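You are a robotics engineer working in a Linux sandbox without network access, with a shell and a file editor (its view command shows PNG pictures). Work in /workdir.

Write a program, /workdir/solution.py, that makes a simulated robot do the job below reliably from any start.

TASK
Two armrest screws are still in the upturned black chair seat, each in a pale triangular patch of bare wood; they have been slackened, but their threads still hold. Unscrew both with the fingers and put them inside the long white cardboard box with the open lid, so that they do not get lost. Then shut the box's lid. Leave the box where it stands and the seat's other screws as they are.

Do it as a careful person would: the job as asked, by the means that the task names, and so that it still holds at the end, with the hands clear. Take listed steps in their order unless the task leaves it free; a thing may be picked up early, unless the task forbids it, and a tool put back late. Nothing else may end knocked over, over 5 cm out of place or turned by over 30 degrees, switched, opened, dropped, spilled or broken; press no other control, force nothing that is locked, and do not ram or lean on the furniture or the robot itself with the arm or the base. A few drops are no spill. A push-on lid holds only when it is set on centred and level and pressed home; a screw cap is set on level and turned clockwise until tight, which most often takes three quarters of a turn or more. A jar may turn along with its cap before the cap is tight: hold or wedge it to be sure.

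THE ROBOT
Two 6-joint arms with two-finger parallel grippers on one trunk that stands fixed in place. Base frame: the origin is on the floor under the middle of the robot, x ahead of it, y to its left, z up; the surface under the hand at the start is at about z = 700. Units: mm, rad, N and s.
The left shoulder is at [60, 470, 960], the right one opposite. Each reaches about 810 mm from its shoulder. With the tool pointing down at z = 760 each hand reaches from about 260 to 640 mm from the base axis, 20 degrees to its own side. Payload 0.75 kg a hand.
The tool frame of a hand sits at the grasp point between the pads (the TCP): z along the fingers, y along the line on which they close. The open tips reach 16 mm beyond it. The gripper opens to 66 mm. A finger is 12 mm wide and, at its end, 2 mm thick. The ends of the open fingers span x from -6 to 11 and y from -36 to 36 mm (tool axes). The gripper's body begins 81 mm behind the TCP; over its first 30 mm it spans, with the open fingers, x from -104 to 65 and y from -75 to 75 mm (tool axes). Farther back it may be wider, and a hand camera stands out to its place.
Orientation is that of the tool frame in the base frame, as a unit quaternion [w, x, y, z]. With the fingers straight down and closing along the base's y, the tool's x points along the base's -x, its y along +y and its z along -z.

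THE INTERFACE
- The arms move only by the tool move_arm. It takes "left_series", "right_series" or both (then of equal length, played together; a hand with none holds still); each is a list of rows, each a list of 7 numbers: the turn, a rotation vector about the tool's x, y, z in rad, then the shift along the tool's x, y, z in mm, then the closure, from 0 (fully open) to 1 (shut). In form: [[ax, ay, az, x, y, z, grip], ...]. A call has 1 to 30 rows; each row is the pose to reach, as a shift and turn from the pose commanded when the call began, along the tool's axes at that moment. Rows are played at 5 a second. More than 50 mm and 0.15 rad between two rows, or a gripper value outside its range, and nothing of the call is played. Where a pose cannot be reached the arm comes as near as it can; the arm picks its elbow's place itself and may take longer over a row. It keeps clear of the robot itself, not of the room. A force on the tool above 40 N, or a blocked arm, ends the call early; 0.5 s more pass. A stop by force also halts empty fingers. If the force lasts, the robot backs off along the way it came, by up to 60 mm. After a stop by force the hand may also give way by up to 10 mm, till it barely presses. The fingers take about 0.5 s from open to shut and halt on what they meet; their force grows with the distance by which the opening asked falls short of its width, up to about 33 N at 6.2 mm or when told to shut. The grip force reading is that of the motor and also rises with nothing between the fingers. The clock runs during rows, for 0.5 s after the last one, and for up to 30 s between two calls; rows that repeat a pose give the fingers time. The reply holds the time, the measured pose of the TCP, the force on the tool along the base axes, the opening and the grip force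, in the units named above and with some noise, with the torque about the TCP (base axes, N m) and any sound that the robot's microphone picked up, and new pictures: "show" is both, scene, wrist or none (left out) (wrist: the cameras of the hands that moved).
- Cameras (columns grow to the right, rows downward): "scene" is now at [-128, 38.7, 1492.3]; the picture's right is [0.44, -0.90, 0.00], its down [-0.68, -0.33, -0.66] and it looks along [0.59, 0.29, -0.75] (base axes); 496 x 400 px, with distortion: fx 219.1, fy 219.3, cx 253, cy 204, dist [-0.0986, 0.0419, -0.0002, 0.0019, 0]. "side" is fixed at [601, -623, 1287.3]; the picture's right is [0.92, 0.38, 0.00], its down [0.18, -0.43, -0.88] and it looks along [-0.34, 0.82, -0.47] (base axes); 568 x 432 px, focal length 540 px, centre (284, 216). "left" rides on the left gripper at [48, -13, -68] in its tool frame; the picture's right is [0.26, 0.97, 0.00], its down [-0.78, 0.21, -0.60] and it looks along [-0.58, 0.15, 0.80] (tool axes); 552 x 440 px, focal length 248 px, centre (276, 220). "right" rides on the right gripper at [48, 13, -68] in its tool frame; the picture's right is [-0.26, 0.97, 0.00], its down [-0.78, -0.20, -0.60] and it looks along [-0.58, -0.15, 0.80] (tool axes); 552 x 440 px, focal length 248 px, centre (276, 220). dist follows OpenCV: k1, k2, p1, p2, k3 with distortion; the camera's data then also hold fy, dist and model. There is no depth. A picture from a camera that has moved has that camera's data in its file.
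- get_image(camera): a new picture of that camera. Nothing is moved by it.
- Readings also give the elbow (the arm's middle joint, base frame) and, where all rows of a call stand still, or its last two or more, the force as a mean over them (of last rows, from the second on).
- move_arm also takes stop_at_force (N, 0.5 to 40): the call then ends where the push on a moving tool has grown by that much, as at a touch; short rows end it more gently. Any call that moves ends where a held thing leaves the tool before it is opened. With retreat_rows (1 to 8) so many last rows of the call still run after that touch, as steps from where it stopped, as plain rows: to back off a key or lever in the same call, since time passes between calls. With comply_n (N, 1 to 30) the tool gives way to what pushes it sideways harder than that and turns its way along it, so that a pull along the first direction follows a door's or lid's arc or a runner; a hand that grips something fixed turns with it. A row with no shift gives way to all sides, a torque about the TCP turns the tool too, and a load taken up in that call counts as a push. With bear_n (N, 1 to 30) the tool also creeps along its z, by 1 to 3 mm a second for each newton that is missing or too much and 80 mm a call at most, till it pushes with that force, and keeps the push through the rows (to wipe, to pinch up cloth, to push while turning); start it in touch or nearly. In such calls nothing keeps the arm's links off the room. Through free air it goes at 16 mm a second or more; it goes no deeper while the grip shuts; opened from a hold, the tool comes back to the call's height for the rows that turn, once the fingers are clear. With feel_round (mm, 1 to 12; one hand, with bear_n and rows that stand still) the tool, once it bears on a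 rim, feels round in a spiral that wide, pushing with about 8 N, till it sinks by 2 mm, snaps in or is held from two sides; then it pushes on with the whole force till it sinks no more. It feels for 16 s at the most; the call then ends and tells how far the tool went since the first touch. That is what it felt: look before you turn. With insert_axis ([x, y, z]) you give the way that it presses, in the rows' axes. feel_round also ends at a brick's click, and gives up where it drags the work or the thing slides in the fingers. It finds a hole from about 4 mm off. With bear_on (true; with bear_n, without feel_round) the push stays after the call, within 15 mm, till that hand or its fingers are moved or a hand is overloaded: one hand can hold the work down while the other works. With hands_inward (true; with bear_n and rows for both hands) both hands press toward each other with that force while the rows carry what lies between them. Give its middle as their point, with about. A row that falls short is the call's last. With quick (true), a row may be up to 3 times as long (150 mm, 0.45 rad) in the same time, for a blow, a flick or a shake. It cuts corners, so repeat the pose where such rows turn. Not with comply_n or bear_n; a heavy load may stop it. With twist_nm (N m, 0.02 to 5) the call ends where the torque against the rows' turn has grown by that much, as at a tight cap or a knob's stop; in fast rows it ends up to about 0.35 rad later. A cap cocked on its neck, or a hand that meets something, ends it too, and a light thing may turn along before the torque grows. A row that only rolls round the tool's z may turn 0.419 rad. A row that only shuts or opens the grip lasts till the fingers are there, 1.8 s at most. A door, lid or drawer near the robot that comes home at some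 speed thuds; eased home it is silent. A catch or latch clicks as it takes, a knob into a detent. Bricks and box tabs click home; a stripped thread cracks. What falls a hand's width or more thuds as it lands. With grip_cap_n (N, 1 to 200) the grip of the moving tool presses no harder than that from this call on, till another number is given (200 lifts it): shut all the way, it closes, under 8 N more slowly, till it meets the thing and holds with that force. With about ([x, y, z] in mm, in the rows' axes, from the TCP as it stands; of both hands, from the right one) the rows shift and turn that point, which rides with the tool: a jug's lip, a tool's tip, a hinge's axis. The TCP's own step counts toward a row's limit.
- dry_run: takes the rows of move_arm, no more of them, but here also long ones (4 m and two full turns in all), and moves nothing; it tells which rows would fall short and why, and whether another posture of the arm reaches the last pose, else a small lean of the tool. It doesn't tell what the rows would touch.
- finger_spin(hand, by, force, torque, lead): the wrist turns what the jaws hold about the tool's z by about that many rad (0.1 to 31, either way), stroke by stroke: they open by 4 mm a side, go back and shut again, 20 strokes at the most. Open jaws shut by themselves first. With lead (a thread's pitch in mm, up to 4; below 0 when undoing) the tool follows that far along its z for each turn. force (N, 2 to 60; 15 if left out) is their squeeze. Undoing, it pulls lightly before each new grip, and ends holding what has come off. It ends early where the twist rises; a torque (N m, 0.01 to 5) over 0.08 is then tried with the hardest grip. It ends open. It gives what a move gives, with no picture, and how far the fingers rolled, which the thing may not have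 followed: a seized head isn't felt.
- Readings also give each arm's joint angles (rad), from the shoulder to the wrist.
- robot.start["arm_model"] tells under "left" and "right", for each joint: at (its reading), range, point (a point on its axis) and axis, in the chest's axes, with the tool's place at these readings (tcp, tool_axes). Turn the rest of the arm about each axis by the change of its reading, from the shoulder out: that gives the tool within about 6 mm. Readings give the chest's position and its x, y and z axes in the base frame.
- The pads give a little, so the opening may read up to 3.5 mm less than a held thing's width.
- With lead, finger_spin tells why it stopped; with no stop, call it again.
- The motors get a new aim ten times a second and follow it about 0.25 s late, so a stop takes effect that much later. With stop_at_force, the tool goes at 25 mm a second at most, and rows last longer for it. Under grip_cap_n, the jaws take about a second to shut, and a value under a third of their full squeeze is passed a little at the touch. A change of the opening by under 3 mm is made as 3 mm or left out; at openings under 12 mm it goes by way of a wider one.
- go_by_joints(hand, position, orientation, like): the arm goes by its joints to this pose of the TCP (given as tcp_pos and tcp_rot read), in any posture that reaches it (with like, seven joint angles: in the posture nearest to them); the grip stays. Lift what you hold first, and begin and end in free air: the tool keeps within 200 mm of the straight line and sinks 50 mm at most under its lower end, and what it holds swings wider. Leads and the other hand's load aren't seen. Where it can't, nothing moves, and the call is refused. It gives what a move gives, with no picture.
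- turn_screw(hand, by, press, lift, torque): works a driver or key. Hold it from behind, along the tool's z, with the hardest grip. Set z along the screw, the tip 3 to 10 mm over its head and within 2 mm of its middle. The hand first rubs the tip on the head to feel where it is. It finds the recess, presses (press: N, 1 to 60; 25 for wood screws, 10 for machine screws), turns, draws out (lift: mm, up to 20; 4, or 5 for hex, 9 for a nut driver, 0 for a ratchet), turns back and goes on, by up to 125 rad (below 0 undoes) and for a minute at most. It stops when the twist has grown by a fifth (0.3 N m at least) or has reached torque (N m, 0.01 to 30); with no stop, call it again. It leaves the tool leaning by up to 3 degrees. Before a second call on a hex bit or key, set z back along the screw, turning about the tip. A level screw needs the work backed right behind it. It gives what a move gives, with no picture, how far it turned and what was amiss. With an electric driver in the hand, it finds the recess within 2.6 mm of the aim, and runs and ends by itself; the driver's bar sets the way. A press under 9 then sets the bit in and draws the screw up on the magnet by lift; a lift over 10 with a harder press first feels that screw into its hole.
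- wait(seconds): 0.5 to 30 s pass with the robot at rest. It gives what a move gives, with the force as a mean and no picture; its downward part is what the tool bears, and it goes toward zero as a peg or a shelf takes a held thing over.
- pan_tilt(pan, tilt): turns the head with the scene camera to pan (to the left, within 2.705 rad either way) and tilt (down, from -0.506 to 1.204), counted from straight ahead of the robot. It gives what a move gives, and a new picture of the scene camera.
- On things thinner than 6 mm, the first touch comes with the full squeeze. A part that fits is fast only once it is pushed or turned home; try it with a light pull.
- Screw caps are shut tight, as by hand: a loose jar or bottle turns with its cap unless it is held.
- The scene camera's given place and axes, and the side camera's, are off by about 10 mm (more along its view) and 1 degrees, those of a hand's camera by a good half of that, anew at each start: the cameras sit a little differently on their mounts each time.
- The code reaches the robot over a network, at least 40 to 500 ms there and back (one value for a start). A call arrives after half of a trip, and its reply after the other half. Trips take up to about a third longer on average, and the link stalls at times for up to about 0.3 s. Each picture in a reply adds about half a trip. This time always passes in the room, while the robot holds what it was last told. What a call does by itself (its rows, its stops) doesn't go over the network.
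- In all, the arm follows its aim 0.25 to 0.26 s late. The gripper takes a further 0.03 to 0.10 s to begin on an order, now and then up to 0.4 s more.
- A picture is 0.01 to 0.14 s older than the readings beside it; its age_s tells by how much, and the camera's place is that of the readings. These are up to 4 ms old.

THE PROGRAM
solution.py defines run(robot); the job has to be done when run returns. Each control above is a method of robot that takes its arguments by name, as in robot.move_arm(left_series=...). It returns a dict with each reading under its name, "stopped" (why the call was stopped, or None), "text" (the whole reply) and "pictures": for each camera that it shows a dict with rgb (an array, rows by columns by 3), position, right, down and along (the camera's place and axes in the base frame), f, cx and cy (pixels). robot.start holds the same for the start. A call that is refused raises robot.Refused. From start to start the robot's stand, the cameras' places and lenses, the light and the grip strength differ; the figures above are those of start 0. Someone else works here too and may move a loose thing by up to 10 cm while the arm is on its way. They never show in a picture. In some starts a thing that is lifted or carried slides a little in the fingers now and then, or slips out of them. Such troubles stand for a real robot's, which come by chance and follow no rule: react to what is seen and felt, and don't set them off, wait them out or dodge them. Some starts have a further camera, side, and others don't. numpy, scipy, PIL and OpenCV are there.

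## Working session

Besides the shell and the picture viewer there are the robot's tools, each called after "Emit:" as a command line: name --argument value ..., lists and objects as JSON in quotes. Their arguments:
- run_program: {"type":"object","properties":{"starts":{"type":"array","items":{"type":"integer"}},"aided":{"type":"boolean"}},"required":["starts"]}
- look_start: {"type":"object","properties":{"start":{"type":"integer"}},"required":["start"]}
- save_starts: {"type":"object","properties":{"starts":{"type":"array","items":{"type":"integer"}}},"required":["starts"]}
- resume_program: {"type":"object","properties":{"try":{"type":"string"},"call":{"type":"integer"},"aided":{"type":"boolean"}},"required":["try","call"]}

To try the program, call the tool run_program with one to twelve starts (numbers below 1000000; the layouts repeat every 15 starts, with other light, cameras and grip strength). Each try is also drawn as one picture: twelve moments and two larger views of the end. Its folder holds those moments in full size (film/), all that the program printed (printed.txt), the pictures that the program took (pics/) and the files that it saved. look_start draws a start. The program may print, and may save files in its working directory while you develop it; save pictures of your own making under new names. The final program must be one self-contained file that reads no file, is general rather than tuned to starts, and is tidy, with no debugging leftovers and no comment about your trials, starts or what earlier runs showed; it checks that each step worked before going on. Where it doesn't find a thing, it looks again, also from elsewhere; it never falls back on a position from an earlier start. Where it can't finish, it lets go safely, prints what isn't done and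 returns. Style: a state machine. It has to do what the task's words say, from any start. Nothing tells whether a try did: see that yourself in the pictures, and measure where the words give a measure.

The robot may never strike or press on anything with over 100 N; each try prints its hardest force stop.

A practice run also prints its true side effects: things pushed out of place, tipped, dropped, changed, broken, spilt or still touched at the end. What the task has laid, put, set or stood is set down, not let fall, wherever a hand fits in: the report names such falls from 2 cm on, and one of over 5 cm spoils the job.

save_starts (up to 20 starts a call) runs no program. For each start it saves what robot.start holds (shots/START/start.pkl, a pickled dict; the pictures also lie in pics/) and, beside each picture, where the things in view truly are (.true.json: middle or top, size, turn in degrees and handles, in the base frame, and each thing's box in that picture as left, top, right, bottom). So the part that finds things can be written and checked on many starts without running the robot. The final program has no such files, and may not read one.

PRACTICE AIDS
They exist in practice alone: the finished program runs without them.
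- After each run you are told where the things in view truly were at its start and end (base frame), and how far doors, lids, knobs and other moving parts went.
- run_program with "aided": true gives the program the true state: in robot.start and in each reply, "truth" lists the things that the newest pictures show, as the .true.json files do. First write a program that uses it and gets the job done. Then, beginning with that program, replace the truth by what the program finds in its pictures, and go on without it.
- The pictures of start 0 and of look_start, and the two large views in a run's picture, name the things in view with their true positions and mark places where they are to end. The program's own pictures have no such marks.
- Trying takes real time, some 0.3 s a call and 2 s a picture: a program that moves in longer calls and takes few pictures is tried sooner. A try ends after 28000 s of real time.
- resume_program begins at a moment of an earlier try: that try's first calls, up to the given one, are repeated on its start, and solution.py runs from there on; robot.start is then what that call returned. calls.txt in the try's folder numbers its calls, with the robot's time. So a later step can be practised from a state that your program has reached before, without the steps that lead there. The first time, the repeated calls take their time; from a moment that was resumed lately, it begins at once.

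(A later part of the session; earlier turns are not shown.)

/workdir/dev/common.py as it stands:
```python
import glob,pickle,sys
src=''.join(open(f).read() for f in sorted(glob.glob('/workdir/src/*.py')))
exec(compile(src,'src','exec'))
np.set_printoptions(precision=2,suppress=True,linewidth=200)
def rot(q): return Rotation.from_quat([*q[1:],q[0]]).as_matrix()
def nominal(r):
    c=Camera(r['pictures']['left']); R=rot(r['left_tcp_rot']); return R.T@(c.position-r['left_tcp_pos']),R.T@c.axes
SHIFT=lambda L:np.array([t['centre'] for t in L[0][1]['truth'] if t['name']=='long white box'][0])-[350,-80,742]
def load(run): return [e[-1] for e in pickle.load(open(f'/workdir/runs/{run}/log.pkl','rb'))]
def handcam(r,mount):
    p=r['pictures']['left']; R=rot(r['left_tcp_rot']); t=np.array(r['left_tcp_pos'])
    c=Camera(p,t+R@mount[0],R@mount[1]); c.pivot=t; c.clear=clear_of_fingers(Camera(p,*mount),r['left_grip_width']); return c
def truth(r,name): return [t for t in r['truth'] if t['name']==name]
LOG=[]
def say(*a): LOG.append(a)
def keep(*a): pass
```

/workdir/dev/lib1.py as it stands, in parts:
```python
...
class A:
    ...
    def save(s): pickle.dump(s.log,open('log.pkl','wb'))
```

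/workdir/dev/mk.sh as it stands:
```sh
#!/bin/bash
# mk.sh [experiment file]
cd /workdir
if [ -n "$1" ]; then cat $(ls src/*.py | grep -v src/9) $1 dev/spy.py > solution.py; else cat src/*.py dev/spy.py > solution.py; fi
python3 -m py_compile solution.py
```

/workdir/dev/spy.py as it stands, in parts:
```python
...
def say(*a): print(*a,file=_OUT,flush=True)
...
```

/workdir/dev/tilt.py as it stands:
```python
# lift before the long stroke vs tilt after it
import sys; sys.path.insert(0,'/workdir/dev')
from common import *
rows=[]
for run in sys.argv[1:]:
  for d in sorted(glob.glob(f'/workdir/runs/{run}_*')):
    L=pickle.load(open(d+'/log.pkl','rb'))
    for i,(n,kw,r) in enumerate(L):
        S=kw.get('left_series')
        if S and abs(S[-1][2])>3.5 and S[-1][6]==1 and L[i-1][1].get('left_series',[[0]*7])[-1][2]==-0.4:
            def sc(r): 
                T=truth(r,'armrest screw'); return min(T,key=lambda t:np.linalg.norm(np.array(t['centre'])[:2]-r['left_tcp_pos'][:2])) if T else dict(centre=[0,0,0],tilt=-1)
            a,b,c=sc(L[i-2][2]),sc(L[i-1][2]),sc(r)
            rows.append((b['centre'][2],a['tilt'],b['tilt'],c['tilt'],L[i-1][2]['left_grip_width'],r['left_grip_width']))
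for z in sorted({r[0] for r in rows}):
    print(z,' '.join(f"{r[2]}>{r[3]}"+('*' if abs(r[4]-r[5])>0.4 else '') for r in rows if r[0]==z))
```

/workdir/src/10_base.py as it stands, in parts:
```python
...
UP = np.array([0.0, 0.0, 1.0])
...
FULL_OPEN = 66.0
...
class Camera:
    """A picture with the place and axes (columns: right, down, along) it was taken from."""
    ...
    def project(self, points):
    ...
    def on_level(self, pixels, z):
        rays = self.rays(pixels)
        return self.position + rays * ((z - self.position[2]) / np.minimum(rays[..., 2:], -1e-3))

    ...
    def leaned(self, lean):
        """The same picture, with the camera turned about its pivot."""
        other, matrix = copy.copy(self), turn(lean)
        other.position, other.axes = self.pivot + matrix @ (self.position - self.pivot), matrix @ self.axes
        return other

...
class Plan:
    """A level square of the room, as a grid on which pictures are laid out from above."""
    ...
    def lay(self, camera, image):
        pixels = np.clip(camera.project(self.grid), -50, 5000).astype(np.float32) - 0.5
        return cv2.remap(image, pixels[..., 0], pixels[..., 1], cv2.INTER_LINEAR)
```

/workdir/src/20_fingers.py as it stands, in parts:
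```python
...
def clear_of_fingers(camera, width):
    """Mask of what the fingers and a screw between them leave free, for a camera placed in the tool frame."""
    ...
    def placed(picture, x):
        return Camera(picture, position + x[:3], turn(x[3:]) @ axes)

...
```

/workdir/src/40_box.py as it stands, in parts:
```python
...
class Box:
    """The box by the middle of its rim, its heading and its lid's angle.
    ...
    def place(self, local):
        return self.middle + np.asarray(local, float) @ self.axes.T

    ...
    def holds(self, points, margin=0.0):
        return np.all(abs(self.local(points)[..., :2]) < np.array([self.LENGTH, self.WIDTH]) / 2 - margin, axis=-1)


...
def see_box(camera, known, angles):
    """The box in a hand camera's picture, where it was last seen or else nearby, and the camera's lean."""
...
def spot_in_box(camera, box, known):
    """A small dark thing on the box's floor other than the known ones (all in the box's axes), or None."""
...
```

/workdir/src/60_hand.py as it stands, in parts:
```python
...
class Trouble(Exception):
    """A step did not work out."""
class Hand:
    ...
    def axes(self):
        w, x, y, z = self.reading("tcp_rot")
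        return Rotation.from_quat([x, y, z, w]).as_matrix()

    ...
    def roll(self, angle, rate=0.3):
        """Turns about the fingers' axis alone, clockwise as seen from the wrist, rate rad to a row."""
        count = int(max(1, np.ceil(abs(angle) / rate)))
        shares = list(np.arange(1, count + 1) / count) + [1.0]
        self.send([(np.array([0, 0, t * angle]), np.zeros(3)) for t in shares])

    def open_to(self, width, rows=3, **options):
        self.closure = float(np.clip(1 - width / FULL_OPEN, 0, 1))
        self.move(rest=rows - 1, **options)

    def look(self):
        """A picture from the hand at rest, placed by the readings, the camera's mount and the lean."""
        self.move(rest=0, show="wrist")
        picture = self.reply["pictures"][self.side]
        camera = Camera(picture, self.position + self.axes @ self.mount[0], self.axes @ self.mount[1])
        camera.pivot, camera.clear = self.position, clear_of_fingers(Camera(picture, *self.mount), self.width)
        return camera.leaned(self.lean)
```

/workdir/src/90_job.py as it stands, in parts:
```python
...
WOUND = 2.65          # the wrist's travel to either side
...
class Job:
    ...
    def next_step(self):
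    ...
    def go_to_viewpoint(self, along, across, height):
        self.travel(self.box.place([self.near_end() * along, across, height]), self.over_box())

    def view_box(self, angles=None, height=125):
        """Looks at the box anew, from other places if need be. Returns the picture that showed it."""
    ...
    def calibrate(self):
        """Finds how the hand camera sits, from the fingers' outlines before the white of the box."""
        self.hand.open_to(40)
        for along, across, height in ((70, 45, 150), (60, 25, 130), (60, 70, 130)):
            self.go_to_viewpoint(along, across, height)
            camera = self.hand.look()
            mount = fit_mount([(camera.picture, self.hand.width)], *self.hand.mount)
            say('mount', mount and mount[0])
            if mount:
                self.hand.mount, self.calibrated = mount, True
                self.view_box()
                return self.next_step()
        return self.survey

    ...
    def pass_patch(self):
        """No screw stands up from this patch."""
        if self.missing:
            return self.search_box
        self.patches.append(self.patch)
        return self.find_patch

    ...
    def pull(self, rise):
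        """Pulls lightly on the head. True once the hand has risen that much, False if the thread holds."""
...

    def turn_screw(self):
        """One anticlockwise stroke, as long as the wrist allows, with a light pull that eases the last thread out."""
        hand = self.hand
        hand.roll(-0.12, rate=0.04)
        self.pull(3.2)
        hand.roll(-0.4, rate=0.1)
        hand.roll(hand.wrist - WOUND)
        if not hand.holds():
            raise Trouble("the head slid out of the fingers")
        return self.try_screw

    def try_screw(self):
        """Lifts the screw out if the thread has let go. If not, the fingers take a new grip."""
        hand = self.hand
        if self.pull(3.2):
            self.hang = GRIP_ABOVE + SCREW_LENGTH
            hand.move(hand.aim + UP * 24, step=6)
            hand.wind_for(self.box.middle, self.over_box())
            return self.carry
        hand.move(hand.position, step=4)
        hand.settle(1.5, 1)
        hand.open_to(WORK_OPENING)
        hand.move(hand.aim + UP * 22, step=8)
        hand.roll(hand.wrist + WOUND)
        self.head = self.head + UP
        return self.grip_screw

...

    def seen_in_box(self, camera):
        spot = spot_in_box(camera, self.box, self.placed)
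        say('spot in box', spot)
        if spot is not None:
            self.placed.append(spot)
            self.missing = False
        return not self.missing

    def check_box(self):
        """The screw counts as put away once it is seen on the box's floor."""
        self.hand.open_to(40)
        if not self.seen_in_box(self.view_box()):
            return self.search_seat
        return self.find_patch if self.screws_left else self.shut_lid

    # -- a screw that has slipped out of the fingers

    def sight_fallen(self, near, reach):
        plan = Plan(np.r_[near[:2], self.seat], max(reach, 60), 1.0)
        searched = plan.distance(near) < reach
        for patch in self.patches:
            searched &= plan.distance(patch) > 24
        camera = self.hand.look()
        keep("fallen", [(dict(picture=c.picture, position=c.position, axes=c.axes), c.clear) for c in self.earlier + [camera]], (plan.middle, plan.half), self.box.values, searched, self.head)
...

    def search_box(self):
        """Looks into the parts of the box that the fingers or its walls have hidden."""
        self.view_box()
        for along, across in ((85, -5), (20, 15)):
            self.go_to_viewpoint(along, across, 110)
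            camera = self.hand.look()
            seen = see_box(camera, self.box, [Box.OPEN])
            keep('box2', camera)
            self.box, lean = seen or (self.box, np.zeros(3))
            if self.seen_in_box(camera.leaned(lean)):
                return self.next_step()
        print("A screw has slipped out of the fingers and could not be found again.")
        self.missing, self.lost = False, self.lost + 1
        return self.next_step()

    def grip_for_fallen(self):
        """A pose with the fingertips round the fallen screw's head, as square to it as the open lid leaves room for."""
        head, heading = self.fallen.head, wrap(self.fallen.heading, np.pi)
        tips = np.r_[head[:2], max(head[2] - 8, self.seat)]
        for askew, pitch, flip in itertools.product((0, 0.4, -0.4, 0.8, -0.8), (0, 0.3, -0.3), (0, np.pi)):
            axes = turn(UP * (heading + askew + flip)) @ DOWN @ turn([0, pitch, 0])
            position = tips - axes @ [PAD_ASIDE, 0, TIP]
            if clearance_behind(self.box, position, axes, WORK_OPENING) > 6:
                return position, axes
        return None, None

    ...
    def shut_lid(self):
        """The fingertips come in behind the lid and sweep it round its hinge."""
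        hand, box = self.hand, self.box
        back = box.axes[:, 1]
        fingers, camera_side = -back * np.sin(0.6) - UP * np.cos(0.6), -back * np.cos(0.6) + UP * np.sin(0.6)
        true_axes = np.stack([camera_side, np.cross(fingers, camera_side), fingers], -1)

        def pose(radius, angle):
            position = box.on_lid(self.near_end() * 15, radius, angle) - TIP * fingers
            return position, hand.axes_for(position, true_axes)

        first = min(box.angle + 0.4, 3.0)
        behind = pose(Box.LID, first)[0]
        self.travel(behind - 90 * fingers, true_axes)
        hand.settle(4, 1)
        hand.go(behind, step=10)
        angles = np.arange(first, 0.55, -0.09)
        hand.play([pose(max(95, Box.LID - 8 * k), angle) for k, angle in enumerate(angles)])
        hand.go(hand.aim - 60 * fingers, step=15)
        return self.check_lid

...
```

```bash
cd /workdir && for r in 007_start9 008_start9 009_start9 017_start9; do echo "== $r"; grep -v '^  #' runs/$r/out.txt | cut -c1-170 | tail -32; done
```

```text
== 007_start9
[ 42.5  -8.7 -56.4]
head [337.5 293.6 772.2]
see [335.8 293.9 772.2] 10.209391777007028 1.0058250427246094 off [-0.  -0.1 -4.4]
pull 0.0 [0.4 3.2] [5.1, -3.5, -10.2] [([512.0, 346.0, 728.0], -90.0, 0), ([335.0, 296.0, 765.0], -90.0, 1), ([336.0, 410.0, 762.0], -90.0, 0)]
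[([512.0, 346.0, 728.0], -90.0, 0), ([331.0, 298.0, 789.0], -90.0, 0), ([336.0, 410.0, 762.0], -90.0, 0)]
z 800 [([512.0, 346.0, 728.0], -90.0, 0), ([335.0, 27.0, 785.0], 109.0, 8), ([336.0, 410.0, 762.0], -90.0, 0)]
z 760 [([512.0, 346.0, 728.0], -90.0, 0), ([335.0, 26.0, 745.0], 109.0, 8), ([336.0, 410.0, 762.0], -90.0, 0)]
z 735 [([512.0, 346.0, 728.0], -90.0, 0), ([332.0, 29.0, 718.0], 110.0, 9), ([336.0, 410.0, 762.0], -90.0, 0)]
[([512.0, 346.0, 728.0], -90.0, 0), ([331.0, 29.0, 714.0], 110.0, 0), ([336.0, 410.0, 762.0], -90.0, 0)]
[([512.0, 346.0, 728.0], -90.0, 0), ([331.0, 29.0, 714.0], 110.0, 0), ([336.0, 410.0, 762.0], -90.0, 0)]
head [337.3 410.4 772.8]
see [336.1 410.2 772.8] -15.630081153717255 1.1794354915618896 off [-0.2 -0.1 -4.5]
pull 0.0 [2.  6.3] [3.2, -1.2, -11.4] [([512.0, 346.0, 728.0], -90.0, 0), ([336.0, 411.0, 769.0], -75.0, 0), ([331.0, 29.0, 714.0], 110.0, 0)]
[([512.0, 346.0, 728.0], -90.0, 0), ([334.0, 411.0, 793.0], -74.0, 1), ([331.0, 29.0, 714.0], 110.0, 0)]
z 800 [([512.0, 346.0, 728.0], -90.0, 0), ([361.0, 25.0, 788.0], 105.0, 7), ([331.0, 29.0, 714.0], 110.0, 0)]
z 760 [([512.0, 346.0, 728.0], -90.0, 0), ([360.0, 26.0, 746.0], 104.0, 7), ([331.0, 29.0, 714.0], 110.0, 0)]
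z 735 [([512.0, 346.0, 728.0], -90.0, 0), ([359.0, 27.0, 721.0], 104.0, 8), ([331.0, 29.0, 714.0], 110.0, 0)]
[([512.0, 346.0, 728.0], -90.0, 0), ([358.0, 27.0, 714.0], 105.0, 0), ([331.0, 29.0, 714.0], 110.0, 0)]
[([512.0, 346.0, 728.0], -90.0, 0), ([358.0, 27.0, 714.0], 105.0, 0), ([331.0, 29.0, 714.0], 110.0, 0)]
150 [([400.0, 122.0, 822.0], 140.1, None), ([400.0, 19.0, 742.0], None, 0.0)]
130 [([400.0, 111.0, 833.0], 125.4, None), ([400.0, 19.0, 742.0], None, 0.0)]
110 [([400.0, 94.0, 841.0], 106.8, None), ([400.0, 19.0, 742.0], None, 0.0)]
90 [([400.0, 73.0, 844.0], 86.2, None), ([400.0, 19.0, 742.0], None, 0.0)]
70 [([400.0, 54.0, 839.0], 67.5, None), ([400.0, 19.0, 742.0], None, 0.0)]
50 [([400.0, 17.0, 785.0], -0.0, None), ([400.0, 19.0, 742.0], None, 0.0)]
30 [([400.0, 17.0, 785.0], -0.0, None), ([400.0, 19.0, 742.0], None, 0.0)]
15 [([400.0, 17.0, 785.0], -0.0, None), ([400.0, 19.0, 742.0], None, 0.0)]
5 [([400.0, 17.0, 785.0], -0.0, None), ([400.0, 19.0, 742.0], None, 0.0)]
[([400.0, 17.0, 785.0], -0.0), ([400.0, 19.0, 742.0], None)]
== 008_start9
start [([513.0, 346.0, 728.0], -90.0, 0), ([337.0, 295.0, 762.0], -90.0, 0), ([337.0, 410.0, 762.0], -90.0, 0)]
wound [([513.0, 346.0, 728.0], -90.0, 0), ([337.0, 295.0, 762.0], -90.0, 0), ([337.0, 410.0, 762.0], -90.0, 0)]
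grip [([512.0, 346.0, 728.0], -90.0, 0), ([337.0, 295.0, 762.0], -90.0, 0), ([337.0, 410.0, 762.0], -90.0, 0)]
cw 0.8 [-0.15, -0.27, 0.01] [([512.0, 346.0, 728.0], -90.0, 0), ([337.0, 295.0, 762.0], -107.0, 0), ([337.0, 410.0, 762.0], -90.0, 0)]
cw 1.6 [0.13, 0.02, 0.03] [([512.0, 346.0, 728.0], -90.0, 0), ([337.0, 295.0, 762.0], -152.0, 0), ([337.0, 410.0, 762.0], -90.0, 0)]
cw 2.4000000000000004 [0.16, 0.06, 0.07] [([512.0, 346.0, 728.0], -90.0, 0), ([336.0, 295.0, 762.0], 162.0, 0), ([337.0, 410.0, 762.0], -90.0, 0)]
cw 3.2 [-0.05, -0.13, 0.06] [([512.0, 346.0, 728.0], -90.0, 0), ([336.0, 295.0, 762.0], 116.0, 0), ([336.0, 410.0, 762.0], -90.0, 0)]
cw 4.0 [-0.06, -0.14, -0.01] [([512.0, 346.0, 728.0], -90.0, 0), ([336.0, 295.0, 761.0], 71.0, 0), ([336.0, 410.0, 762.0], -90.0, 0)]
cw 4.800000000000001 [0.05, -0.17, 0.03] [([512.0, 346.0, 728.0], -90.0, 0), ([336.0, 295.0, 761.0], 26.0, 0), ([336.0, 410.0, 762.0], -90.0, 0)]
cw 5.6000000000000005 [-0.15, -0.28, 0.08] [([512.0, 346.0, 728.0], -90.0, 0), ([336.0, 295.0, 761.0], -20.0, 0), ([336.0, 410.0, 762.0], -90.0, 0)]
pull 3 0.10000000000002274 [0.4, -2.1, -8.2] [([512.0, 346.0, 728.0], -90.0, 0), ([336.0, 295.0, 761.0], -20.0, 0), ([336.0, 410.0, 762.0], -90.0, 0)]
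pull 6 0.10000000000002274 [2.1, -0.2, -10.8] [([511.0, 347.0, 728.0], -90.0, 0), ([335.0, 297.0, 761.0], -21.0, 0), ([336.0, 412.0, 762.0], -90.0, 0)]
pull 8 0.2999999999999545 [3.5, -1.2, -13.1] [([511.0, 347.0, 728.0], -91.0, 0), ([334.0, 298.0, 761.0], -21.0, 0), ([335.0, 413.0, 762.0], -91.0, 0)]
pull 10 0.7000000000000455 [5.0, -1.3, -16.7] [([510.0, 348.0, 728.0], -91.0, 0), ([334.0, 299.0, 761.0], -21.0, 0), ([335.0, 414.0, 762.0], -91.0, 0)]
pull 12 1.0 [5.2, -1.0, -18.6] [([510.0, 348.0, 728.0], -91.0, 0), ([333.0, 300.0, 761.0], -21.0, 0), ([335.0, 415.0, 762.0], -91.0, 0)]
pull 14 1.5 [8.8, -3.1, -21.0] [([510.0, 348.0, 728.0], -91.0, 0), ([333.0, 300.0, 762.0], -22.0, 0), ([335.0, 415.0, 763.0], -91.0, 0)]
== 009_start9
start [([513.0, 346.0, 728.0], -90.0, 0), ([337.0, 295.0, 762.0], -90.0, 0), ([337.0, 410.0, 762.0], -90.0, 0)]
grip [([513.0, 346.0, 728.0], -90.0, 0), ([337.0, 295.0, 762.0], -90.0, 0), ([337.0, 410.0, 762.0], -90.0, 0)]
pull 3 0.1 [2.5, -2.9, -5.0] [([513.0, 346.0, 728.0], -90.0, 0), ([336.0, 295.0, 762.0], -90.0, 0), ([337.0, 410.0, 762.0], -90.0, 0)]
pull 5 0.5 [3.4, -3.0, -7.4] [([513.0, 346.0, 728.0], -90.0, 0), ([336.0, 295.0, 762.0], -90.0, 0), ([337.0, 410.0, 762.0], -90.0, 0)]
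pull 6 1.0 [7.0, -6.3, -8.8] [([513.0, 346.0, 728.0], -90.0, 0), ([336.0, 295.0, 763.0], -90.0, 0), ([337.0, 410.0, 762.0], -90.0, 0)]
pull 7 2.0 [6.0, -5.2, -10.2] [([512.0, 346.0, 728.0], -90.0, 0), ([336.0, 295.0, 764.0], -90.0, 0), ([337.0, 410.0, 762.0], -90.0, 0)]
pull 8 2.5 [7.8, -4.9, -10.2] [([512.0, 346.0, 728.0], -90.0, 0), ([335.0, 296.0, 764.0], -90.0, 0), ([337.0, 410.0, 762.0], -90.0, 0)]
pull 9 3.0 [7.0, -4.3, -9.4] [([512.0, 346.0, 728.0], -90.0, 0), ([335.0, 296.0, 765.0], -90.0, 0), ([337.0, 410.0, 762.0], -90.0, 0)]
pull 10 4.3 [6.2, -4.2, -9.0] [([512.0, 346.0, 728.0], -90.0, 0), ([334.0, 297.0, 766.0], -89.0, 2), ([337.0, 410.0, 762.0], -90.0, 0)]
pull 11 4.9 [6.7, -3.6, -10.4] [([512.0, 346.0, 728.0], -90.0, 0), ([334.0, 297.0, 767.0], -89.0, 2), ([337.0, 410.0, 762.0], -90.0, 0)]
pull 12 5.2 [3.6, -2.0, -9.4] [([512.0, 346.0, 728.0], -90.0, 0), ([334.0, 297.0, 767.0], -89.0, 2), ([337.0, 410.0, 762.0], -90.0, 0)]
back [([512.0, 346.0, 728.0], -90.0, 0), ([339.0, 294.0, 765.0], -89.0, 3), ([337.0, 410.0, 762.0], -90.0, 0)]
again 3 0.0 [4.4, -0.9, 6.1] [([512.0, 346.0, 728.0], -90.0, 0), ([338.0, 294.0, 765.0], -89.0, 4), ([337.0, 410.0, 762.0], -90.0, 0)]
again 5 -0.1 [4.0, -3.5, -2.3] [([512.0, 346.0, 728.0], -90.0, 0), ([337.0, 295.0, 765.0], -89.0, 5), ([337.0, 410.0, 762.0], -90.0, 0)]
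again 6 -0.6 [4.0, -0.7, -0.4] [([512.0, 346.0, 728.0], -90.0, 0), ([335.0, 296.0, 765.0], -89.0, 4), ([337.0, 410.0, 762.0], -90.0, 0)]
again 7 -0.7 [2.6, -0.6, -1.7] [([512.0, 346.0, 728.0], -90.0, 0), ([335.0, 296.0, 765.0], -89.0, 4), ([337.0, 410.0, 762.0], -90.0, 0)]
again 8 -0.6 [4.3, -1.3, -4.3] [([512.0, 346.0, 728.0], -90.0, 0), ([335.0, 296.0, 765.0], -89.0, 4), ([337.0, 410.0, 762.0], -90.0, 0)]
again 9 -0.3 [1.9, -0.7, -4.8] [([512.0, 346.0, 728.0], -90.0, 0), ([334.0, 296.0, 765.0], -89.0, 7), ([337.0, 410.0, 762.0], -90.0, 0)]
again 10 0.0 [3.1, -0.3, -4.4] [([512.0, 346.0, 728.0], -90.0, 0), ([334.0, 297.0, 765.0], -89.0, 7), ([337.0, 410.0, 762.0], -90.0, 0)]
again 11 0.3 [3.7, -3.3, -5.0] [([512.0, 346.0, 728.0], -90.0, 0), ([334.0, 297.0, 766.0], -89.0, 7), ([337.0, 410.0, 762.0], -90.0, 0)]
again 12 0.5 [3.1, -0.2, -6.0] [([512.0, 346.0, 728.0], -90.0, 0), ([333.0, 297.0, 766.0], -89.0, 7), ([337.0, 410.0, 762.0], -90.0, 0)]
down [([512.0, 346.0, 728.0], -90.0, 0), ([336.0, 295.0, 764.0], -88.0, 1), ([336.0, 410.0, 762.0], -90.0, 0)]
open [([512.0, 346.0, 728.0], -90.0, 0), ([330.0, 293.0, 760.0], -85.0, 71), ([336.0, 410.0, 762.0], -90.0, 0)]
== 017_start9
look 67.2 -2.875 [336.1 294.3 777.8] 10.9 24.5 [0.9, 0.0, 2.5] [0.24, 0.35, 0.0] [([337.0, 295.0, 762.0], -90.0, 0)]
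-0.05x1 68.5 -2.855 [336.1 294.3 777.8] 10.9 24.1 [-2.4, 1.4, 0.7] [-0.02, -0.21, -0.24] [([337.0, 295.0, 762.0], -88.0, 0)]
-0.05x1 69.8 -2.787 [336.1 294.2 777.9] 11.1 24.1 [-3.6, 3.6, 2.3] [-0.07, -0.16, -0.18] [([337.0, 295.0, 762.0], -86.0, 0)]
-0.05x1 71.1 -2.759 [336.3 294.2 777.9] 11.2 24.1 [-5.0, 2.9, -0.6] [0.04, 0.0, -0.3] [([337.0, 295.0, 762.0], -86.0, 0)]
-0.05x1 72.5 -2.704 [336.5 294.1 777.9] 11.4 25.2 [-1.3, 0.6, 0.2] [0.16, 0.17, -0.31] [([337.0, 295.0, 762.0], -86.0, 0)]
-0.05x1 73.8 -2.632 [336.8 294.6 778.6] 10.9 23.5 [-6.8, 4.9, 0.2] [-0.16, -0.24, -0.04] [([336.0, 296.0, 763.0], -77.0, 0)]
-0.05x1 75.1 -2.581 [337.3 294.2 778.3] 10.9 23.8 [-3.5, 2.7, 0.1] [-0.22, -0.19, 0.04] [([337.0, 295.0, 762.0], -74.0, 0)]
-0.05x1 76.4 -2.534 [336.7 294.6 778.4] 10.9 24.0 [-5.1, 4.0, 0.6] [-0.22, -0.3, 0.09] [([336.0, 296.0, 763.0], -72.0, 0)]
-0.05x1 77.7 -2.482 [336.8 294.5 778.3] 10.9 24.3 [-3.2, 2.9, 0.3] [-0.19, -0.23, 0.06] [([336.0, 295.0, 762.0], -69.0, 0)]
look 79.0 -2.48 [336.7 294.5 778.3] 10.9 24.2 [-2.7, 2.3, -0.3] [-0.21, -0.26, 0.0] [([336.0, 295.0, 763.0], -68.0, 0)]
look 80.3 -2.48 [336.8 294.5 778.4] 10.9 24.2 [-2.1, 1.7, 0.4] [-0.19, -0.19, 0.0] [([336.0, 295.0, 763.0], -68.0, 0)]
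look 81.6 -2.48 [336.9 294.4 778.4] 11.1 24.4 [-2.5, 1.7, -0.4] [-0.18, -0.17, 0.04] [([337.0, 295.0, 763.0], -68.0, 0)]
-0.3x2 83.1 -1.887 [337.1 294.5 777.9] 11.1 24.4 [-1.0, 2.3, -0.3] [-0.1, -0.17, -0.05] [([337.0, 295.0, 762.0], -35.0, 0)]
0.3x2 84.8 -2.477 [336.8 294.4 777.9] 10.9 24.1 [-4.9, 2.2, 0.1] [-0.14, -0.34, 0.03] [([337.0, 295.0, 762.0], -64.0, 0)]
0.1x4 86.7 -2.869 [336.9 294.1 777.9] 11.1 24.1 [3.0, -2.3, 2.3] [0.16, 0.37, 0.14] [([337.0, 295.0, 762.0], -85.0, 0)]
-0.3x3 88.4 -1.986 [337.  294.7 777.9] 10.9 24.2 [-0.5, 1.3, 0.7] [-0.01, -0.05, -0.03] [([337.0, 295.0, 762.0], -39.0, 0)]
```

```bash
cd /workdir && cat > dev/t16.py <<'E'
# which part of the box floor is visible from the viewpoints, by opening
import sys; sys.path.insert(0,'/workdir/dev')
from common import *
from PIL import Image
L=pickle.load(open('/workdir/runs/027_start37/log.pkl','rb')); r=L[0][2]
pic=r['pictures']['left']; 
box=Box([350,-80,784,0,Box.OPEN]); axes=np.stack([[-1,0,0],np.cross(-UP,[-1,0,0]),-UP],-1).astype(float)
rows=[]
for vp in ((78,45,125),(85,-5,110),(20,15,110),(78,10,125)):
    row=[]
    for w in (16,20,40,66):
        mount=nominal(r); mount=(mount[0]+[-3,3,8],mount[1])
        t=box.place([-vp[0],vp[1],vp[2]])
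        c=Camera(pic,t+axes@mount[0],axes@mount[1]); c.clear=clear_of_fingers(Camera(pic,*mount),w)
        plan=Plan(np.r_[box.middle[:2],box.floor+8],140,1.0)
        thr=c.on_level(c.project(plan.grid),784)
        s=box.holds(plan.grid,-3)*60+(box.holds(plan.grid,-3)&box.holds(thr,1)&(plan.lay(c,c.clear)>0))*190
        row.append(s[70:210][::-1])
    rows.append(np.hstack(row))
Image.fromarray(np.vstack(rows).astype(np.uint8)).save('/tmp/m.png')
E
python3 dev/t16.py; grep -h "^spot in box" runs/027_*/out.txt | head -30
```

```text
spot in box [-84.2   3.2 -72. ]
spot in box [-54.4 -23.  -72. ]
spot in box [-54.2  -5.  -72. ]
spot in box [-23.3  -5.2 -72. ]
spot in box [-50.   -1.7 -72. ]
spot in box [-79.5  -2.1 -72. ]
spot in box [-74.4   1.6 -72. ]
spot in box [-85.7 -19.5 -72. ]
spot in box [-47.6  -2.9 -72. ]
spot in box [-24.4   7.5 -72. ]
spot in box [-62.4  11.2 -72. ]
spot in box [-37.2 -13.4 -72. ]
spot in box [-89.   -0.9 -72. ]
spot in box [-57.9   4.2 -72. ]
spot in box [-46.4   0.7 -72. ]
spot in box None
spot in box [-20.4   1.4 -72. ]
spot in box None
spot in box None
spot in box None
spot in box [-50.1   1.1 -72. ]
spot in box [-55.7  10.1 -72. ]
spot in box [-30.8   0.1 -72. ]
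spot in box [-47.3   0.3 -72. ]
spot in box [-74.1  -0.1 -72. ]
spot in box [-55.4  -1.4 -72. ]
spot in box [-75.4  -3.5 -72. ]
```

View /tmp/m.png

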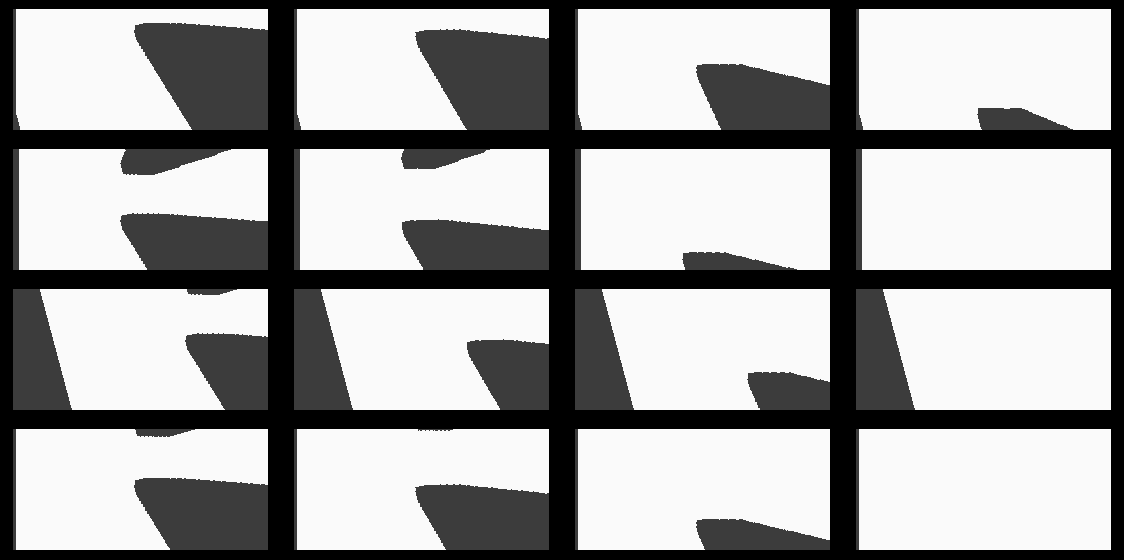

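```bash
cd /workdir && python3 - <<'E'
p='src/90_job.py'; s=open(p).read()
old=s[s.index('    def turn_screw(self):'):s.index('    def try_screw(self):')]
new='''    def turn_screw(self):
        """One anticlockwise stroke, as long as the wrist allows, with light pulls that ease the last thread out."""
        hand = self.hand
        for angle in (0.12, 0.4):
            hand.roll(-angle, rate=angle / 3.5)
            self.pull(3.2)
        hand.roll(hand.wrist - WOUND)
        if not hand.holds():
            raise Trouble("the head slid out of the fingers")
        return self.try_screw

'''
s=s.replace(old,new)
old=s[s.index('    def seen_in_box(self, camera):'):s.index('    # -- a screw that has slipped')]
new='''    def views_into_box(self):
        yield self.view_box()
        for along, across in ((85, -5), (20, 15)):
            self.go_to_viewpoint(along, across, 110)
            camera = self.hand.look()
            keep('box2', camera)
            self.box, lean = see_box(camera, self.box, [Box.OPEN]) or (self.box, np.zeros(3))
            yield camera.leaned(lean)

    def check_box(self):
        """The screw counts as put away once it is seen on the box's floor."""
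        self.hand.open_to(FULL_OPEN)
        for camera in self.views_into_box():
            spot = spot_in_box(camera, self.box, self.placed)
            say('spot in box', spot)
            if spot is not None:
                self.placed.append(spot)
                self.missing = False
                return self.find_patch if self.screws_left else self.shut_lid
        return self.search_seat

'''
s=s.replace(old,new)
old=s[s.index('    def search_box(self):'):s.index('    def grip_for_fallen(self):')]
new='''    def write_off(self):
        print("A screw has slipped out of the fingers and could not be taken up again.")
        self.missing, self.lost = False, self.lost + 1
        return self.next_step()

'''
s=s.replace(old,new).replace('return self.search_box','return self.write_off')
s=s.replace('''        first = min(box.angle + 0.4, 3.0)
''','''        hand.open_to(40)
        first = min(box.angle + 0.4, 3.0)
''')
open(p,'w').write(s)
E
dev/mk.sh; cat dev/sum.py dev/sl.sh
```

```text
# sum.py runprefix : one line per start + troubles
import sys,glob,re
for d in sorted(glob.glob(f'/workdir/runs/{sys.argv[1]}_*'),key=lambda d:int(d.split('start')[-1])):
    L=open(d+'/out.txt').read().split('\n'); st=[l[6:] for l in L if l.startswith('STATE')]
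    ab=dict(make_room='',survey='S',calibrate='C',find_patch='f',measure_screw='m',grip_screw='g',turn_screw='t',try_screw='y',carry='c',set_down='D',shut_lid='L',check_lid='k',withdraw='W',recover='!R',give_up='!G',find_again='a',pass_patch='p',check_box='b',search_seat='?S',search_box='?B',pick_up='P')
    print(d.split('/')[-1],''.join(ab.get(s,'['+s+']') for s in st),'grips',[l.split()[1] for l in L if l.startswith('gripped')])
    for i,l in enumerate(L):
        if l.startswith(('TROUBLE','Traceback')): print('    ',re.sub(r"\['stopped.*?'\]",'',L[i-1])[:170],'|',l[8:70])
#!/bin/bash
# sl.sh run : slip summary
cd /workdir; python3 dev/sum.py $1 | grep -v "^  "
for d in runs/$1_*; do echo == $d; grep -E "^(DROP|fallen [(N]|picked|spot in)|thud" $d/out.txt | sed -E 's/\(array//; s/array//; s/^ *#([0-9]+) .*(screw\[.*)/  #\1 \2/; s/^ *#([0-9]+) .*heard.*/  #\1 thud/; s/ (box|lid)\[\(.*//; s/spot in box/box/' | cut -c1-90 | tr '\n' '|' | fold -w 2000; echo; done
```

Emit:
run_program --starts '[38,37,42,43,44,45,46,47]' --aided true

```text
start 38: the program ran to its end; ended at 273 s after 135 calls; force stops 0; side effects: none; picture: runs/028_start38/film.png
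truly, at the start (base frame, mm): chair seat middle [513.0, 296.0, 728.0], turned -90.0 degrees; long white box lid middle [400.0, 79.0, 814.0], turned to 150.0 degrees (shut 0.0, open 150.0); armrest screw middle [337.0, 245.0, 762.0], turned -90.0 degrees; armrest screw middle [337.0, 360.0, 762.0], turned -90.0 degrees; long white box middle [400.0, -30.0, 742.0], turned 0.0 degrees; plate screw middle [443.0, 210.0, 750.0], turned -90.0 degrees; corner screw middle [350.0, 126.0, 750.0], turned -90.0 degrees; plate screw middle [443.0, 415.0, 750.0], turned -90.0 degrees; plate screw middle [585.0, 210.0, 750.0], turned -90.0 degrees
truly, at the end (base frame, mm): chair seat middle [512.0, 296.0, 728.0], turned -90.0 degrees; long white box lid middle [400.0, -32.0, 785.0], turned to -0.0 degrees (shut 0.0, open 150.0); corner screw middle [350.0, 126.0, 750.0], turned -90.0 degrees; plate screw middle [443.0, 415.0, 750.0], turned -90.0 degrees
truly, parts that move: long white box lid turns from 0 (shut) to 150 (open) degrees: 150 at the start, -0 to 150 on the way, -0 at the end; tilt lock lever slides from 0 (shut) to 20 (open) mm: 0 at the start, 0 to 0 on the way, 0 at the end

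start 37: the program ran to its end; ended at 227 s after 132 calls; force stops 0; side effects: none; picture: runs/028_start37/film.png
truly, at the start (base frame, mm): chair seat middle [513.0, 346.0, 728.0], turned -90.0 degrees; long white box lid middle [400.0, 129.0, 814.0], turned to 150.0 degrees (shut 0.0, open 150.0); armrest screw middle [337.0, 410.0, 762.0], turned -90.0 degrees; long white box middle [400.0, 20.0, 742.0], turned 0.0 degrees; armrest screw middle [337.0, 295.0, 762.0], turned -90.0 degrees; plate screw middle [443.0, 465.0, 750.0], turned -90.0 degrees; plate screw middle [443.0, 260.0, 750.0], turned -90.0 degrees; corner screw middle [350.0, 176.0, 750.0], turned -90.0 degrees; plate screw middle [585.0, 465.0, 750.0], turned -90.0 degrees; plate screw middle [585.0, 260.0, 750.0], turned -90.0 degrees
truly, at the end (base frame, mm): chair seat middle [512.0, 346.0, 728.0], turned -90.0 degrees; long white box lid middle [400.0, 18.0, 785.0], turned to -0.0 degrees (shut 0.0, open 150.0); plate screw middle [443.0, 465.0, 750.0], turned -90.0 degrees; corner screw middle [349.0, 177.0, 750.0], turned -90.0 degrees
truly, parts that move: long white box lid turns from 0 (shut) to 150 (open) degrees: 150 at the start, -0 to 150 on the way, -0 at the end; tilt lock lever slides from 0 (shut) to 20 (open) mm: 0 at the start, 0 to 0 on the way, 0 at the end

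start 42: the program ran to its end; ended at 274 s after 139 calls; force stops 0; side effects: none; picture: runs/028_start42/film.png
truly, at the start (base frame, mm): chair seat middle [512.0, 296.0, 728.0], turned -90.0 degrees; long white box lid middle [400.0, 79.0, 814.0], turned to 150.0 degrees (shut 0.0, open 150.0); long white box middle [400.0, -30.0, 742.0], turned 0.0 degrees; corner screw middle [350.0, 126.0, 750.0], turned -90.0 degrees; armrest screw middle [337.0, 245.0, 762.0], turned -90.0 degrees; armrest screw middle [337.0, 360.0, 762.0], turned -90.0 degrees; plate screw middle [443.0, 210.0, 750.0], turned -90.0 degrees; plate screw middle [443.0, 415.0, 750.0], turned -90.0 degrees
truly, at the end (base frame, mm): chair seat middle [512.0, 296.0, 728.0], turned -90.0 degrees; long white box lid middle [400.0, -32.0, 785.0], turned to -0.0 degrees (shut 0.0, open 150.0); corner screw middle [349.0, 126.0, 750.0], turned -90.0 degrees; plate screw middle [442.0, 415.0, 750.0], turned -90.0 degrees
truly, parts that move: long white box lid turns from 0 (shut) to 150 (open) degrees: 150 at the start, -0 to 150 on the way, -0 at the end; tilt lock lever slides from 0 (shut) to 20 (open) mm: 0 at the start, 0 to 0 on the way, 0 at the end

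start 43: the program ran to its end; ended at 241 s after 140 calls; force stops 0; side effects: none; picture: runs/028_start43/film.png
truly, at the start (base frame, mm): chair seat middle [513.0, 296.0, 728.0], turned -90.0 degrees; long white box lid middle [400.0, 79.0, 814.0], turned to 150.0 degrees (shut 0.0, open 150.0); armrest screw middle [337.0, 245.0, 762.0], turned -90.0 degrees; long white box middle [400.0, -30.0, 742.0], turned 0.0 degrees; plate screw middle [443.0, 210.0, 750.0], turned -90.0 degrees; corner screw middle [350.0, 126.0, 750.0], turned -90.0 degrees; armrest screw middle [337.0, 360.0, 762.0], turned -90.0 degrees; plate screw middle [443.0, 415.0, 750.0], turned -90.0 degrees; plate screw middle [585.0, 210.0, 750.0], turned -90.0 degrees
truly, at the end (base frame, mm): chair seat middle [513.0, 296.0, 728.0], turned -90.0 degrees; long white box lid middle [400.0, -32.0, 785.0], turned to -0.0 degrees (shut 0.0, open 150.0); plate screw middle [443.0, 210.0, 750.0], turned -90.0 degrees; corner screw middle [350.0, 126.0, 750.0], turned -90.0 degrees; plate screw middle [443.0, 415.0, 750.0], turned -90.0 degrees; long white box middle [400.0, -30.0, 742.0], turned 0.0 degrees
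truly, parts that move: long white box lid turns from 0 (shut) to 150 (open) degrees: 150 at the start, -0 to 150 on the way, -0 at the end; tilt lock lever slides from 0 (shut) to 20 (open) mm: 0 at the start, 0 to 0 on the way, 0 at the end

start 44: the program ran to its end; ended at 248 s after 136 calls; force stops 0; side effects: none; picture: runs/028_start44/film.png
truly, at the start (base frame, mm): chair seat middle [513.0, 296.0, 728.0], turned -90.0 degrees; long white box lid middle [400.0, 79.0, 814.0], turned to 150.0 degrees (shut 0.0, open 150.0); armrest screw middle [337.0, 245.0, 762.0], turned -90.0 degrees; armrest screw middle [337.0, 360.0, 762.0], turned -90.0 degrees; plate screw middle [443.0, 210.0, 750.0], turned -90.0 degrees; plate screw middle [443.0, 415.0, 750.0], turned -90.0 degrees; plate screw middle [585.0, 210.0, 750.0], turned -90.0 degrees; plate screw middle [585.0, 415.0, 750.0], turned -90.0 degrees; long white box middle [400.0, -30.0, 742.0], turned 0.0 degrees
truly, at the end (base frame, mm): chair seat middle [513.0, 296.0, 728.0], turned -90.0 degrees; long white box lid middle [400.0, -34.0, 785.0], turned to -0.0 degrees (shut 0.0, open 150.0); plate screw middle [443.0, 415.0, 750.0], turned -90.0 degrees; corner screw middle [350.0, 126.0, 750.0], turned -90.0 degrees; plate screw middle [585.0, 210.0, 750.0], turned -90.0 degrees; plate screw middle [585.0, 415.0, 750.0], turned -90.0 degrees; long white box middle [400.0, -32.0, 742.0], turned 0.0 degrees; armrest screw middle [330.0, -34.0, 714.0], turned -98.0 degrees
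truly, parts that move: long white box lid turns from 0 (shut) to 150 (open) degrees: 150 at the start, -0 to 150 on the way, -0 at the end; tilt lock lever slides from 0 (shut) to 20 (open) mm: 0 at the start, 0 to 0 on the way, 0 at the end

start 45: the program ran to its end; ended at 244 s after 154 calls; force stops 0; side effects: none; picture: runs/028_start45/film.png
truly, at the start (base frame, mm): chair seat middle [463.0, 246.0, 728.0], turned -90.0 degrees; long white box lid middle [350.0, 29.0, 814.0], turned to 150.0 degrees (shut 0.0, open 150.0); armrest screw middle [287.0, 195.0, 762.0], turned -90.0 degrees; plate screw middle [393.0, 160.0, 750.0], turned -90.0 degrees; long white box middle [350.0, -80.0, 742.0], turned 0.0 degrees; corner screw middle [300.0, 76.0, 750.0], turned -90.0 degrees; armrest screw middle [287.0, 310.0, 762.0], turned -90.0 degrees; plate screw middle [393.0, 365.0, 750.0], turned -90.0 degrees; plate screw middle [535.0, 160.0, 750.0], turned -90.0 degrees
truly, at the end (base frame, mm): chair seat middle [462.0, 246.0, 728.0], turned -90.0 degrees; long white box lid middle [350.0, -82.0, 785.0], turned to -0.0 degrees (shut 0.0, open 150.0); plate screw middle [392.0, 160.0, 750.0], turned -90.0 degrees; corner screw middle [299.0, 76.0, 750.0], turned -90.0 degrees; plate screw middle [534.0, 160.0, 750.0], turned -90.0 degrees; plate screw middle [392.0, 365.0, 750.0], turned -90.0 degrees; long white box middle [350.0, -80.0, 742.0], turned 0.0 degrees; armrest screw middle [290.0, -81.0, 714.0], turned 112.0 degrees; armrest screw middle [262.0, -77.0, 714.0], turned -73.0 degrees; plate screw middle [534.0, 365.0, 750.0], turned -90.0 degrees
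truly, parts that move: long white box lid turns from 0 (shut) to 150 (open) degrees: 150 at the start, -0 to 150 on the way, -0 at the end; tilt lock lever slides from 0 (shut) to 20 (open) mm: 0 at the start, 0 to 0 on the way, 0 at the end

start 46: the program ran to its end; ended at 244 s after 144 calls; force stops 0; side effects: none; picture: runs/028_start46/film.png
truly, at the start (base frame, mm): chair seat middle [513.0, 346.0, 728.0], turned -90.0 degrees; long white box lid middle [400.0, 129.0, 814.0], turned to 150.0 degrees (shut 0.0, open 150.0); long white box middle [400.0, 20.0, 742.0], turned 0.0 degrees; armrest screw middle [337.0, 410.0, 762.0], turned -90.0 degrees; armrest screw middle [337.0, 295.0, 762.0], turned -90.0 degrees; plate screw middle [443.0, 260.0, 750.0], turned -90.0 degrees; plate screw middle [443.0, 465.0, 750.0], turned -90.0 degrees
truly, at the end (base frame, mm): chair seat middle [513.0, 346.0, 728.0], turned -90.0 degrees; long white box lid middle [400.0, 18.0, 785.0], turned to -0.0 degrees (shut 0.0, open 150.0); plate screw middle [443.0, 465.0, 750.0], turned -90.0 degrees; corner screw middle [350.0, 176.0, 750.0], turned -90.0 degrees
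truly, parts that move: long white box lid turns from 0 (shut) to 150 (open) degrees: 150 at the start, -0 to 150 on the way, -0 at the end; tilt lock lever slides from 0 (shut) to 20 (open) mm: 0 at the start, 0 to 0 on the way, 0 at the end

start 47: the program ran to its end; ended at 230 s after 140 calls; force stops 0; side effects: none; picture: runs/028_start47/film.png
truly, at the start (base frame, mm): chair seat middle [513.0, 296.0, 728.0], turned -90.0 degrees; long white box lid middle [400.0, 79.0, 814.0], turned to 150.0 degrees (shut 0.0, open 150.0); armrest screw middle [337.0, 245.0, 762.0], turned -90.0 degrees; long white box middle [400.0, -30.0, 742.0], turned 0.0 degrees; plate screw middle [443.0, 210.0, 750.0], turned -90.0 degrees; corner screw middle [350.0, 126.0, 750.0], turned -90.0 degrees; armrest screw middle [337.0, 360.0, 762.0], turned -90.0 degrees; plate screw middle [443.0, 415.0, 750.0], turned -90.0 degrees; plate screw middle [585.0, 210.0, 750.0], turned -90.0 degrees; plate screw middle [585.0, 415.0, 750.0], turned -90.0 degrees
truly, at the end (base frame, mm): chair seat middle [513.0, 296.0, 728.0], turned -90.0 degrees; long white box lid middle [400.0, -32.0, 785.0], turned to -0.0 degrees (shut 0.0, open 150.0); corner screw middle [350.0, 126.0, 750.0], turned -90.0 degrees; plate screw middle [443.0, 415.0, 750.0], turned -90.0 degrees; plate screw middle [585.0, 210.0, 750.0], turned -90.0 degrees; long white box middle [400.0, -30.0, 742.0], turned 0.0 degrees; armrest screw middle [345.0, -32.0, 714.0], turned 70.0 degrees; armrest screw middle [321.0, -31.0, 714.0], turned -70.0 degrees; plate screw middle [585.0, 415.0, 750.0], turned -90.0 degrees
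truly, parts that move: long white box lid turns from 0 (shut) to 150 (open) degrees: 150 at the start, -0 to 150 on the way, -0 at the end; tilt lock lever slides from 0 (shut) to 20 (open) mm: 0 at the start, 0 to 0 on the way, 0 at the end
```

```bash
cd /workdir && python3 dev/sum.py 028; cat runs/028_*/printed.txt; sed -i "s/L\[i-1\]\[1\].get('left_series',\[\[0\]\*7\])\[-1\]\[2\]==-0.4/S[-1][2]<0/" dev/tilt.py; python3 dev/tilt.py 028; grep -h "^spot strength" runs/028_*/out.txt | awk '{printf "%s ", $3}'; echo; grep -hE "heard|thud|sound" runs/028_*/out.txt | cut -c1-200 | head -20
```

```text
028_start37 SCfmgtycDbfmgtycDbLkW grips ['12.5', '12.2']
028_start38 SCfmgtycDbfmgtycDbLkW grips ['12.5', '12.0']
028_start42 SCfmgtycDbfmgtycDbLkW grips ['12.5', '10.9']
028_start43 SCfmgtycDbfmgtycDbLkW grips ['12.6', '11.8']
028_start44 SCfmgtycDbfmgtycDbLkW grips ['12.5', '11.0']
028_start45 SCfmgtycDbfmgtycDbLkW grips ['11.2', '11.2']
028_start46 SCfmgtycDbfmgtycDbLkW grips ['12.6', '12.2']
028_start47 SCfmgtycDbfmgtycDbLkW grips ['12.5', '12.2']
769.0 3>5
770.0 4>5 2>7* 1>1 9>10
771.0 1>1 2>0 5>4 9>9 2>1 1>1
772.0 0>1 3>2 4>2
773.0 2>3 0>1
0.243 0.12 0.208 0.114 0.242 0.115 0.231 0.083 0.245 0.173 0.188 0.099 0.239 0.171 0.212 0.075 
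  #124 212s shut_lid l [389.9, 19.6, 849.4] F[-9 12  4] w39.4 f0 q2.01 ['heard: thud'] lid[(400, 18, 785, -0.0)]
  #127 256s shut_lid l [385.7, -39.8, 850.6] F[-12  15   3] w39.0 f0 q2.10 ['heard: thud'] lid[(400, -32, 785, -0.0)]
  #131 258s shut_lid l [384.9, -39.5, 851.3] F[-11  16   4] w40.2 f0 q2.12 ['heard: thud'] screw[(349, -35, 714, 0), (322, -34, 714, 0)] lid[(400, -32, 785, -0.0)]
  #132 227s shut_lid l [387.9, -38.3, 851.4] F[-11  15   3] w39.8 f0 q2.14 ['heard: thud'] lid[(400, -32, 785, -0.0)]
  #128 232s shut_lid l [389.1, -39.6, 853.9] F[-11  15   3] w40.3 f0 q2.11 ['heard: thud'] screw[(360, -41, 714, 0), (330, -34, 714, 0)] box[(400, -32, 742, 0)] lid[(400, -34, 785, -0.0)]
  #146 230s shut_lid l [338.2, -86.9, 848.0] F[-10  18   2] w39.0 f0 q2.35 ['heard: thud'] lid[(350, -82, 785, -0.0)]
  #136 228s shut_lid l [383.9, 15.1, 852.5] F[-10  11   3] w39.5 f0 q1.90 ['heard: thud'] screw[(378, 15, 714, 0), (343, 18, 714, 0)] lid[(400, 18, 785, -0.0)]
  #132 216s shut_lid l [380.9, -45.1, 855.5] F[-11  15   3] w39.9 f0 q2.05 ['heard: thud'] screw[(345, -32, 714, 0), (321, -31, 714, 0)] lid[(400, -32, 785, -0.0)]
```

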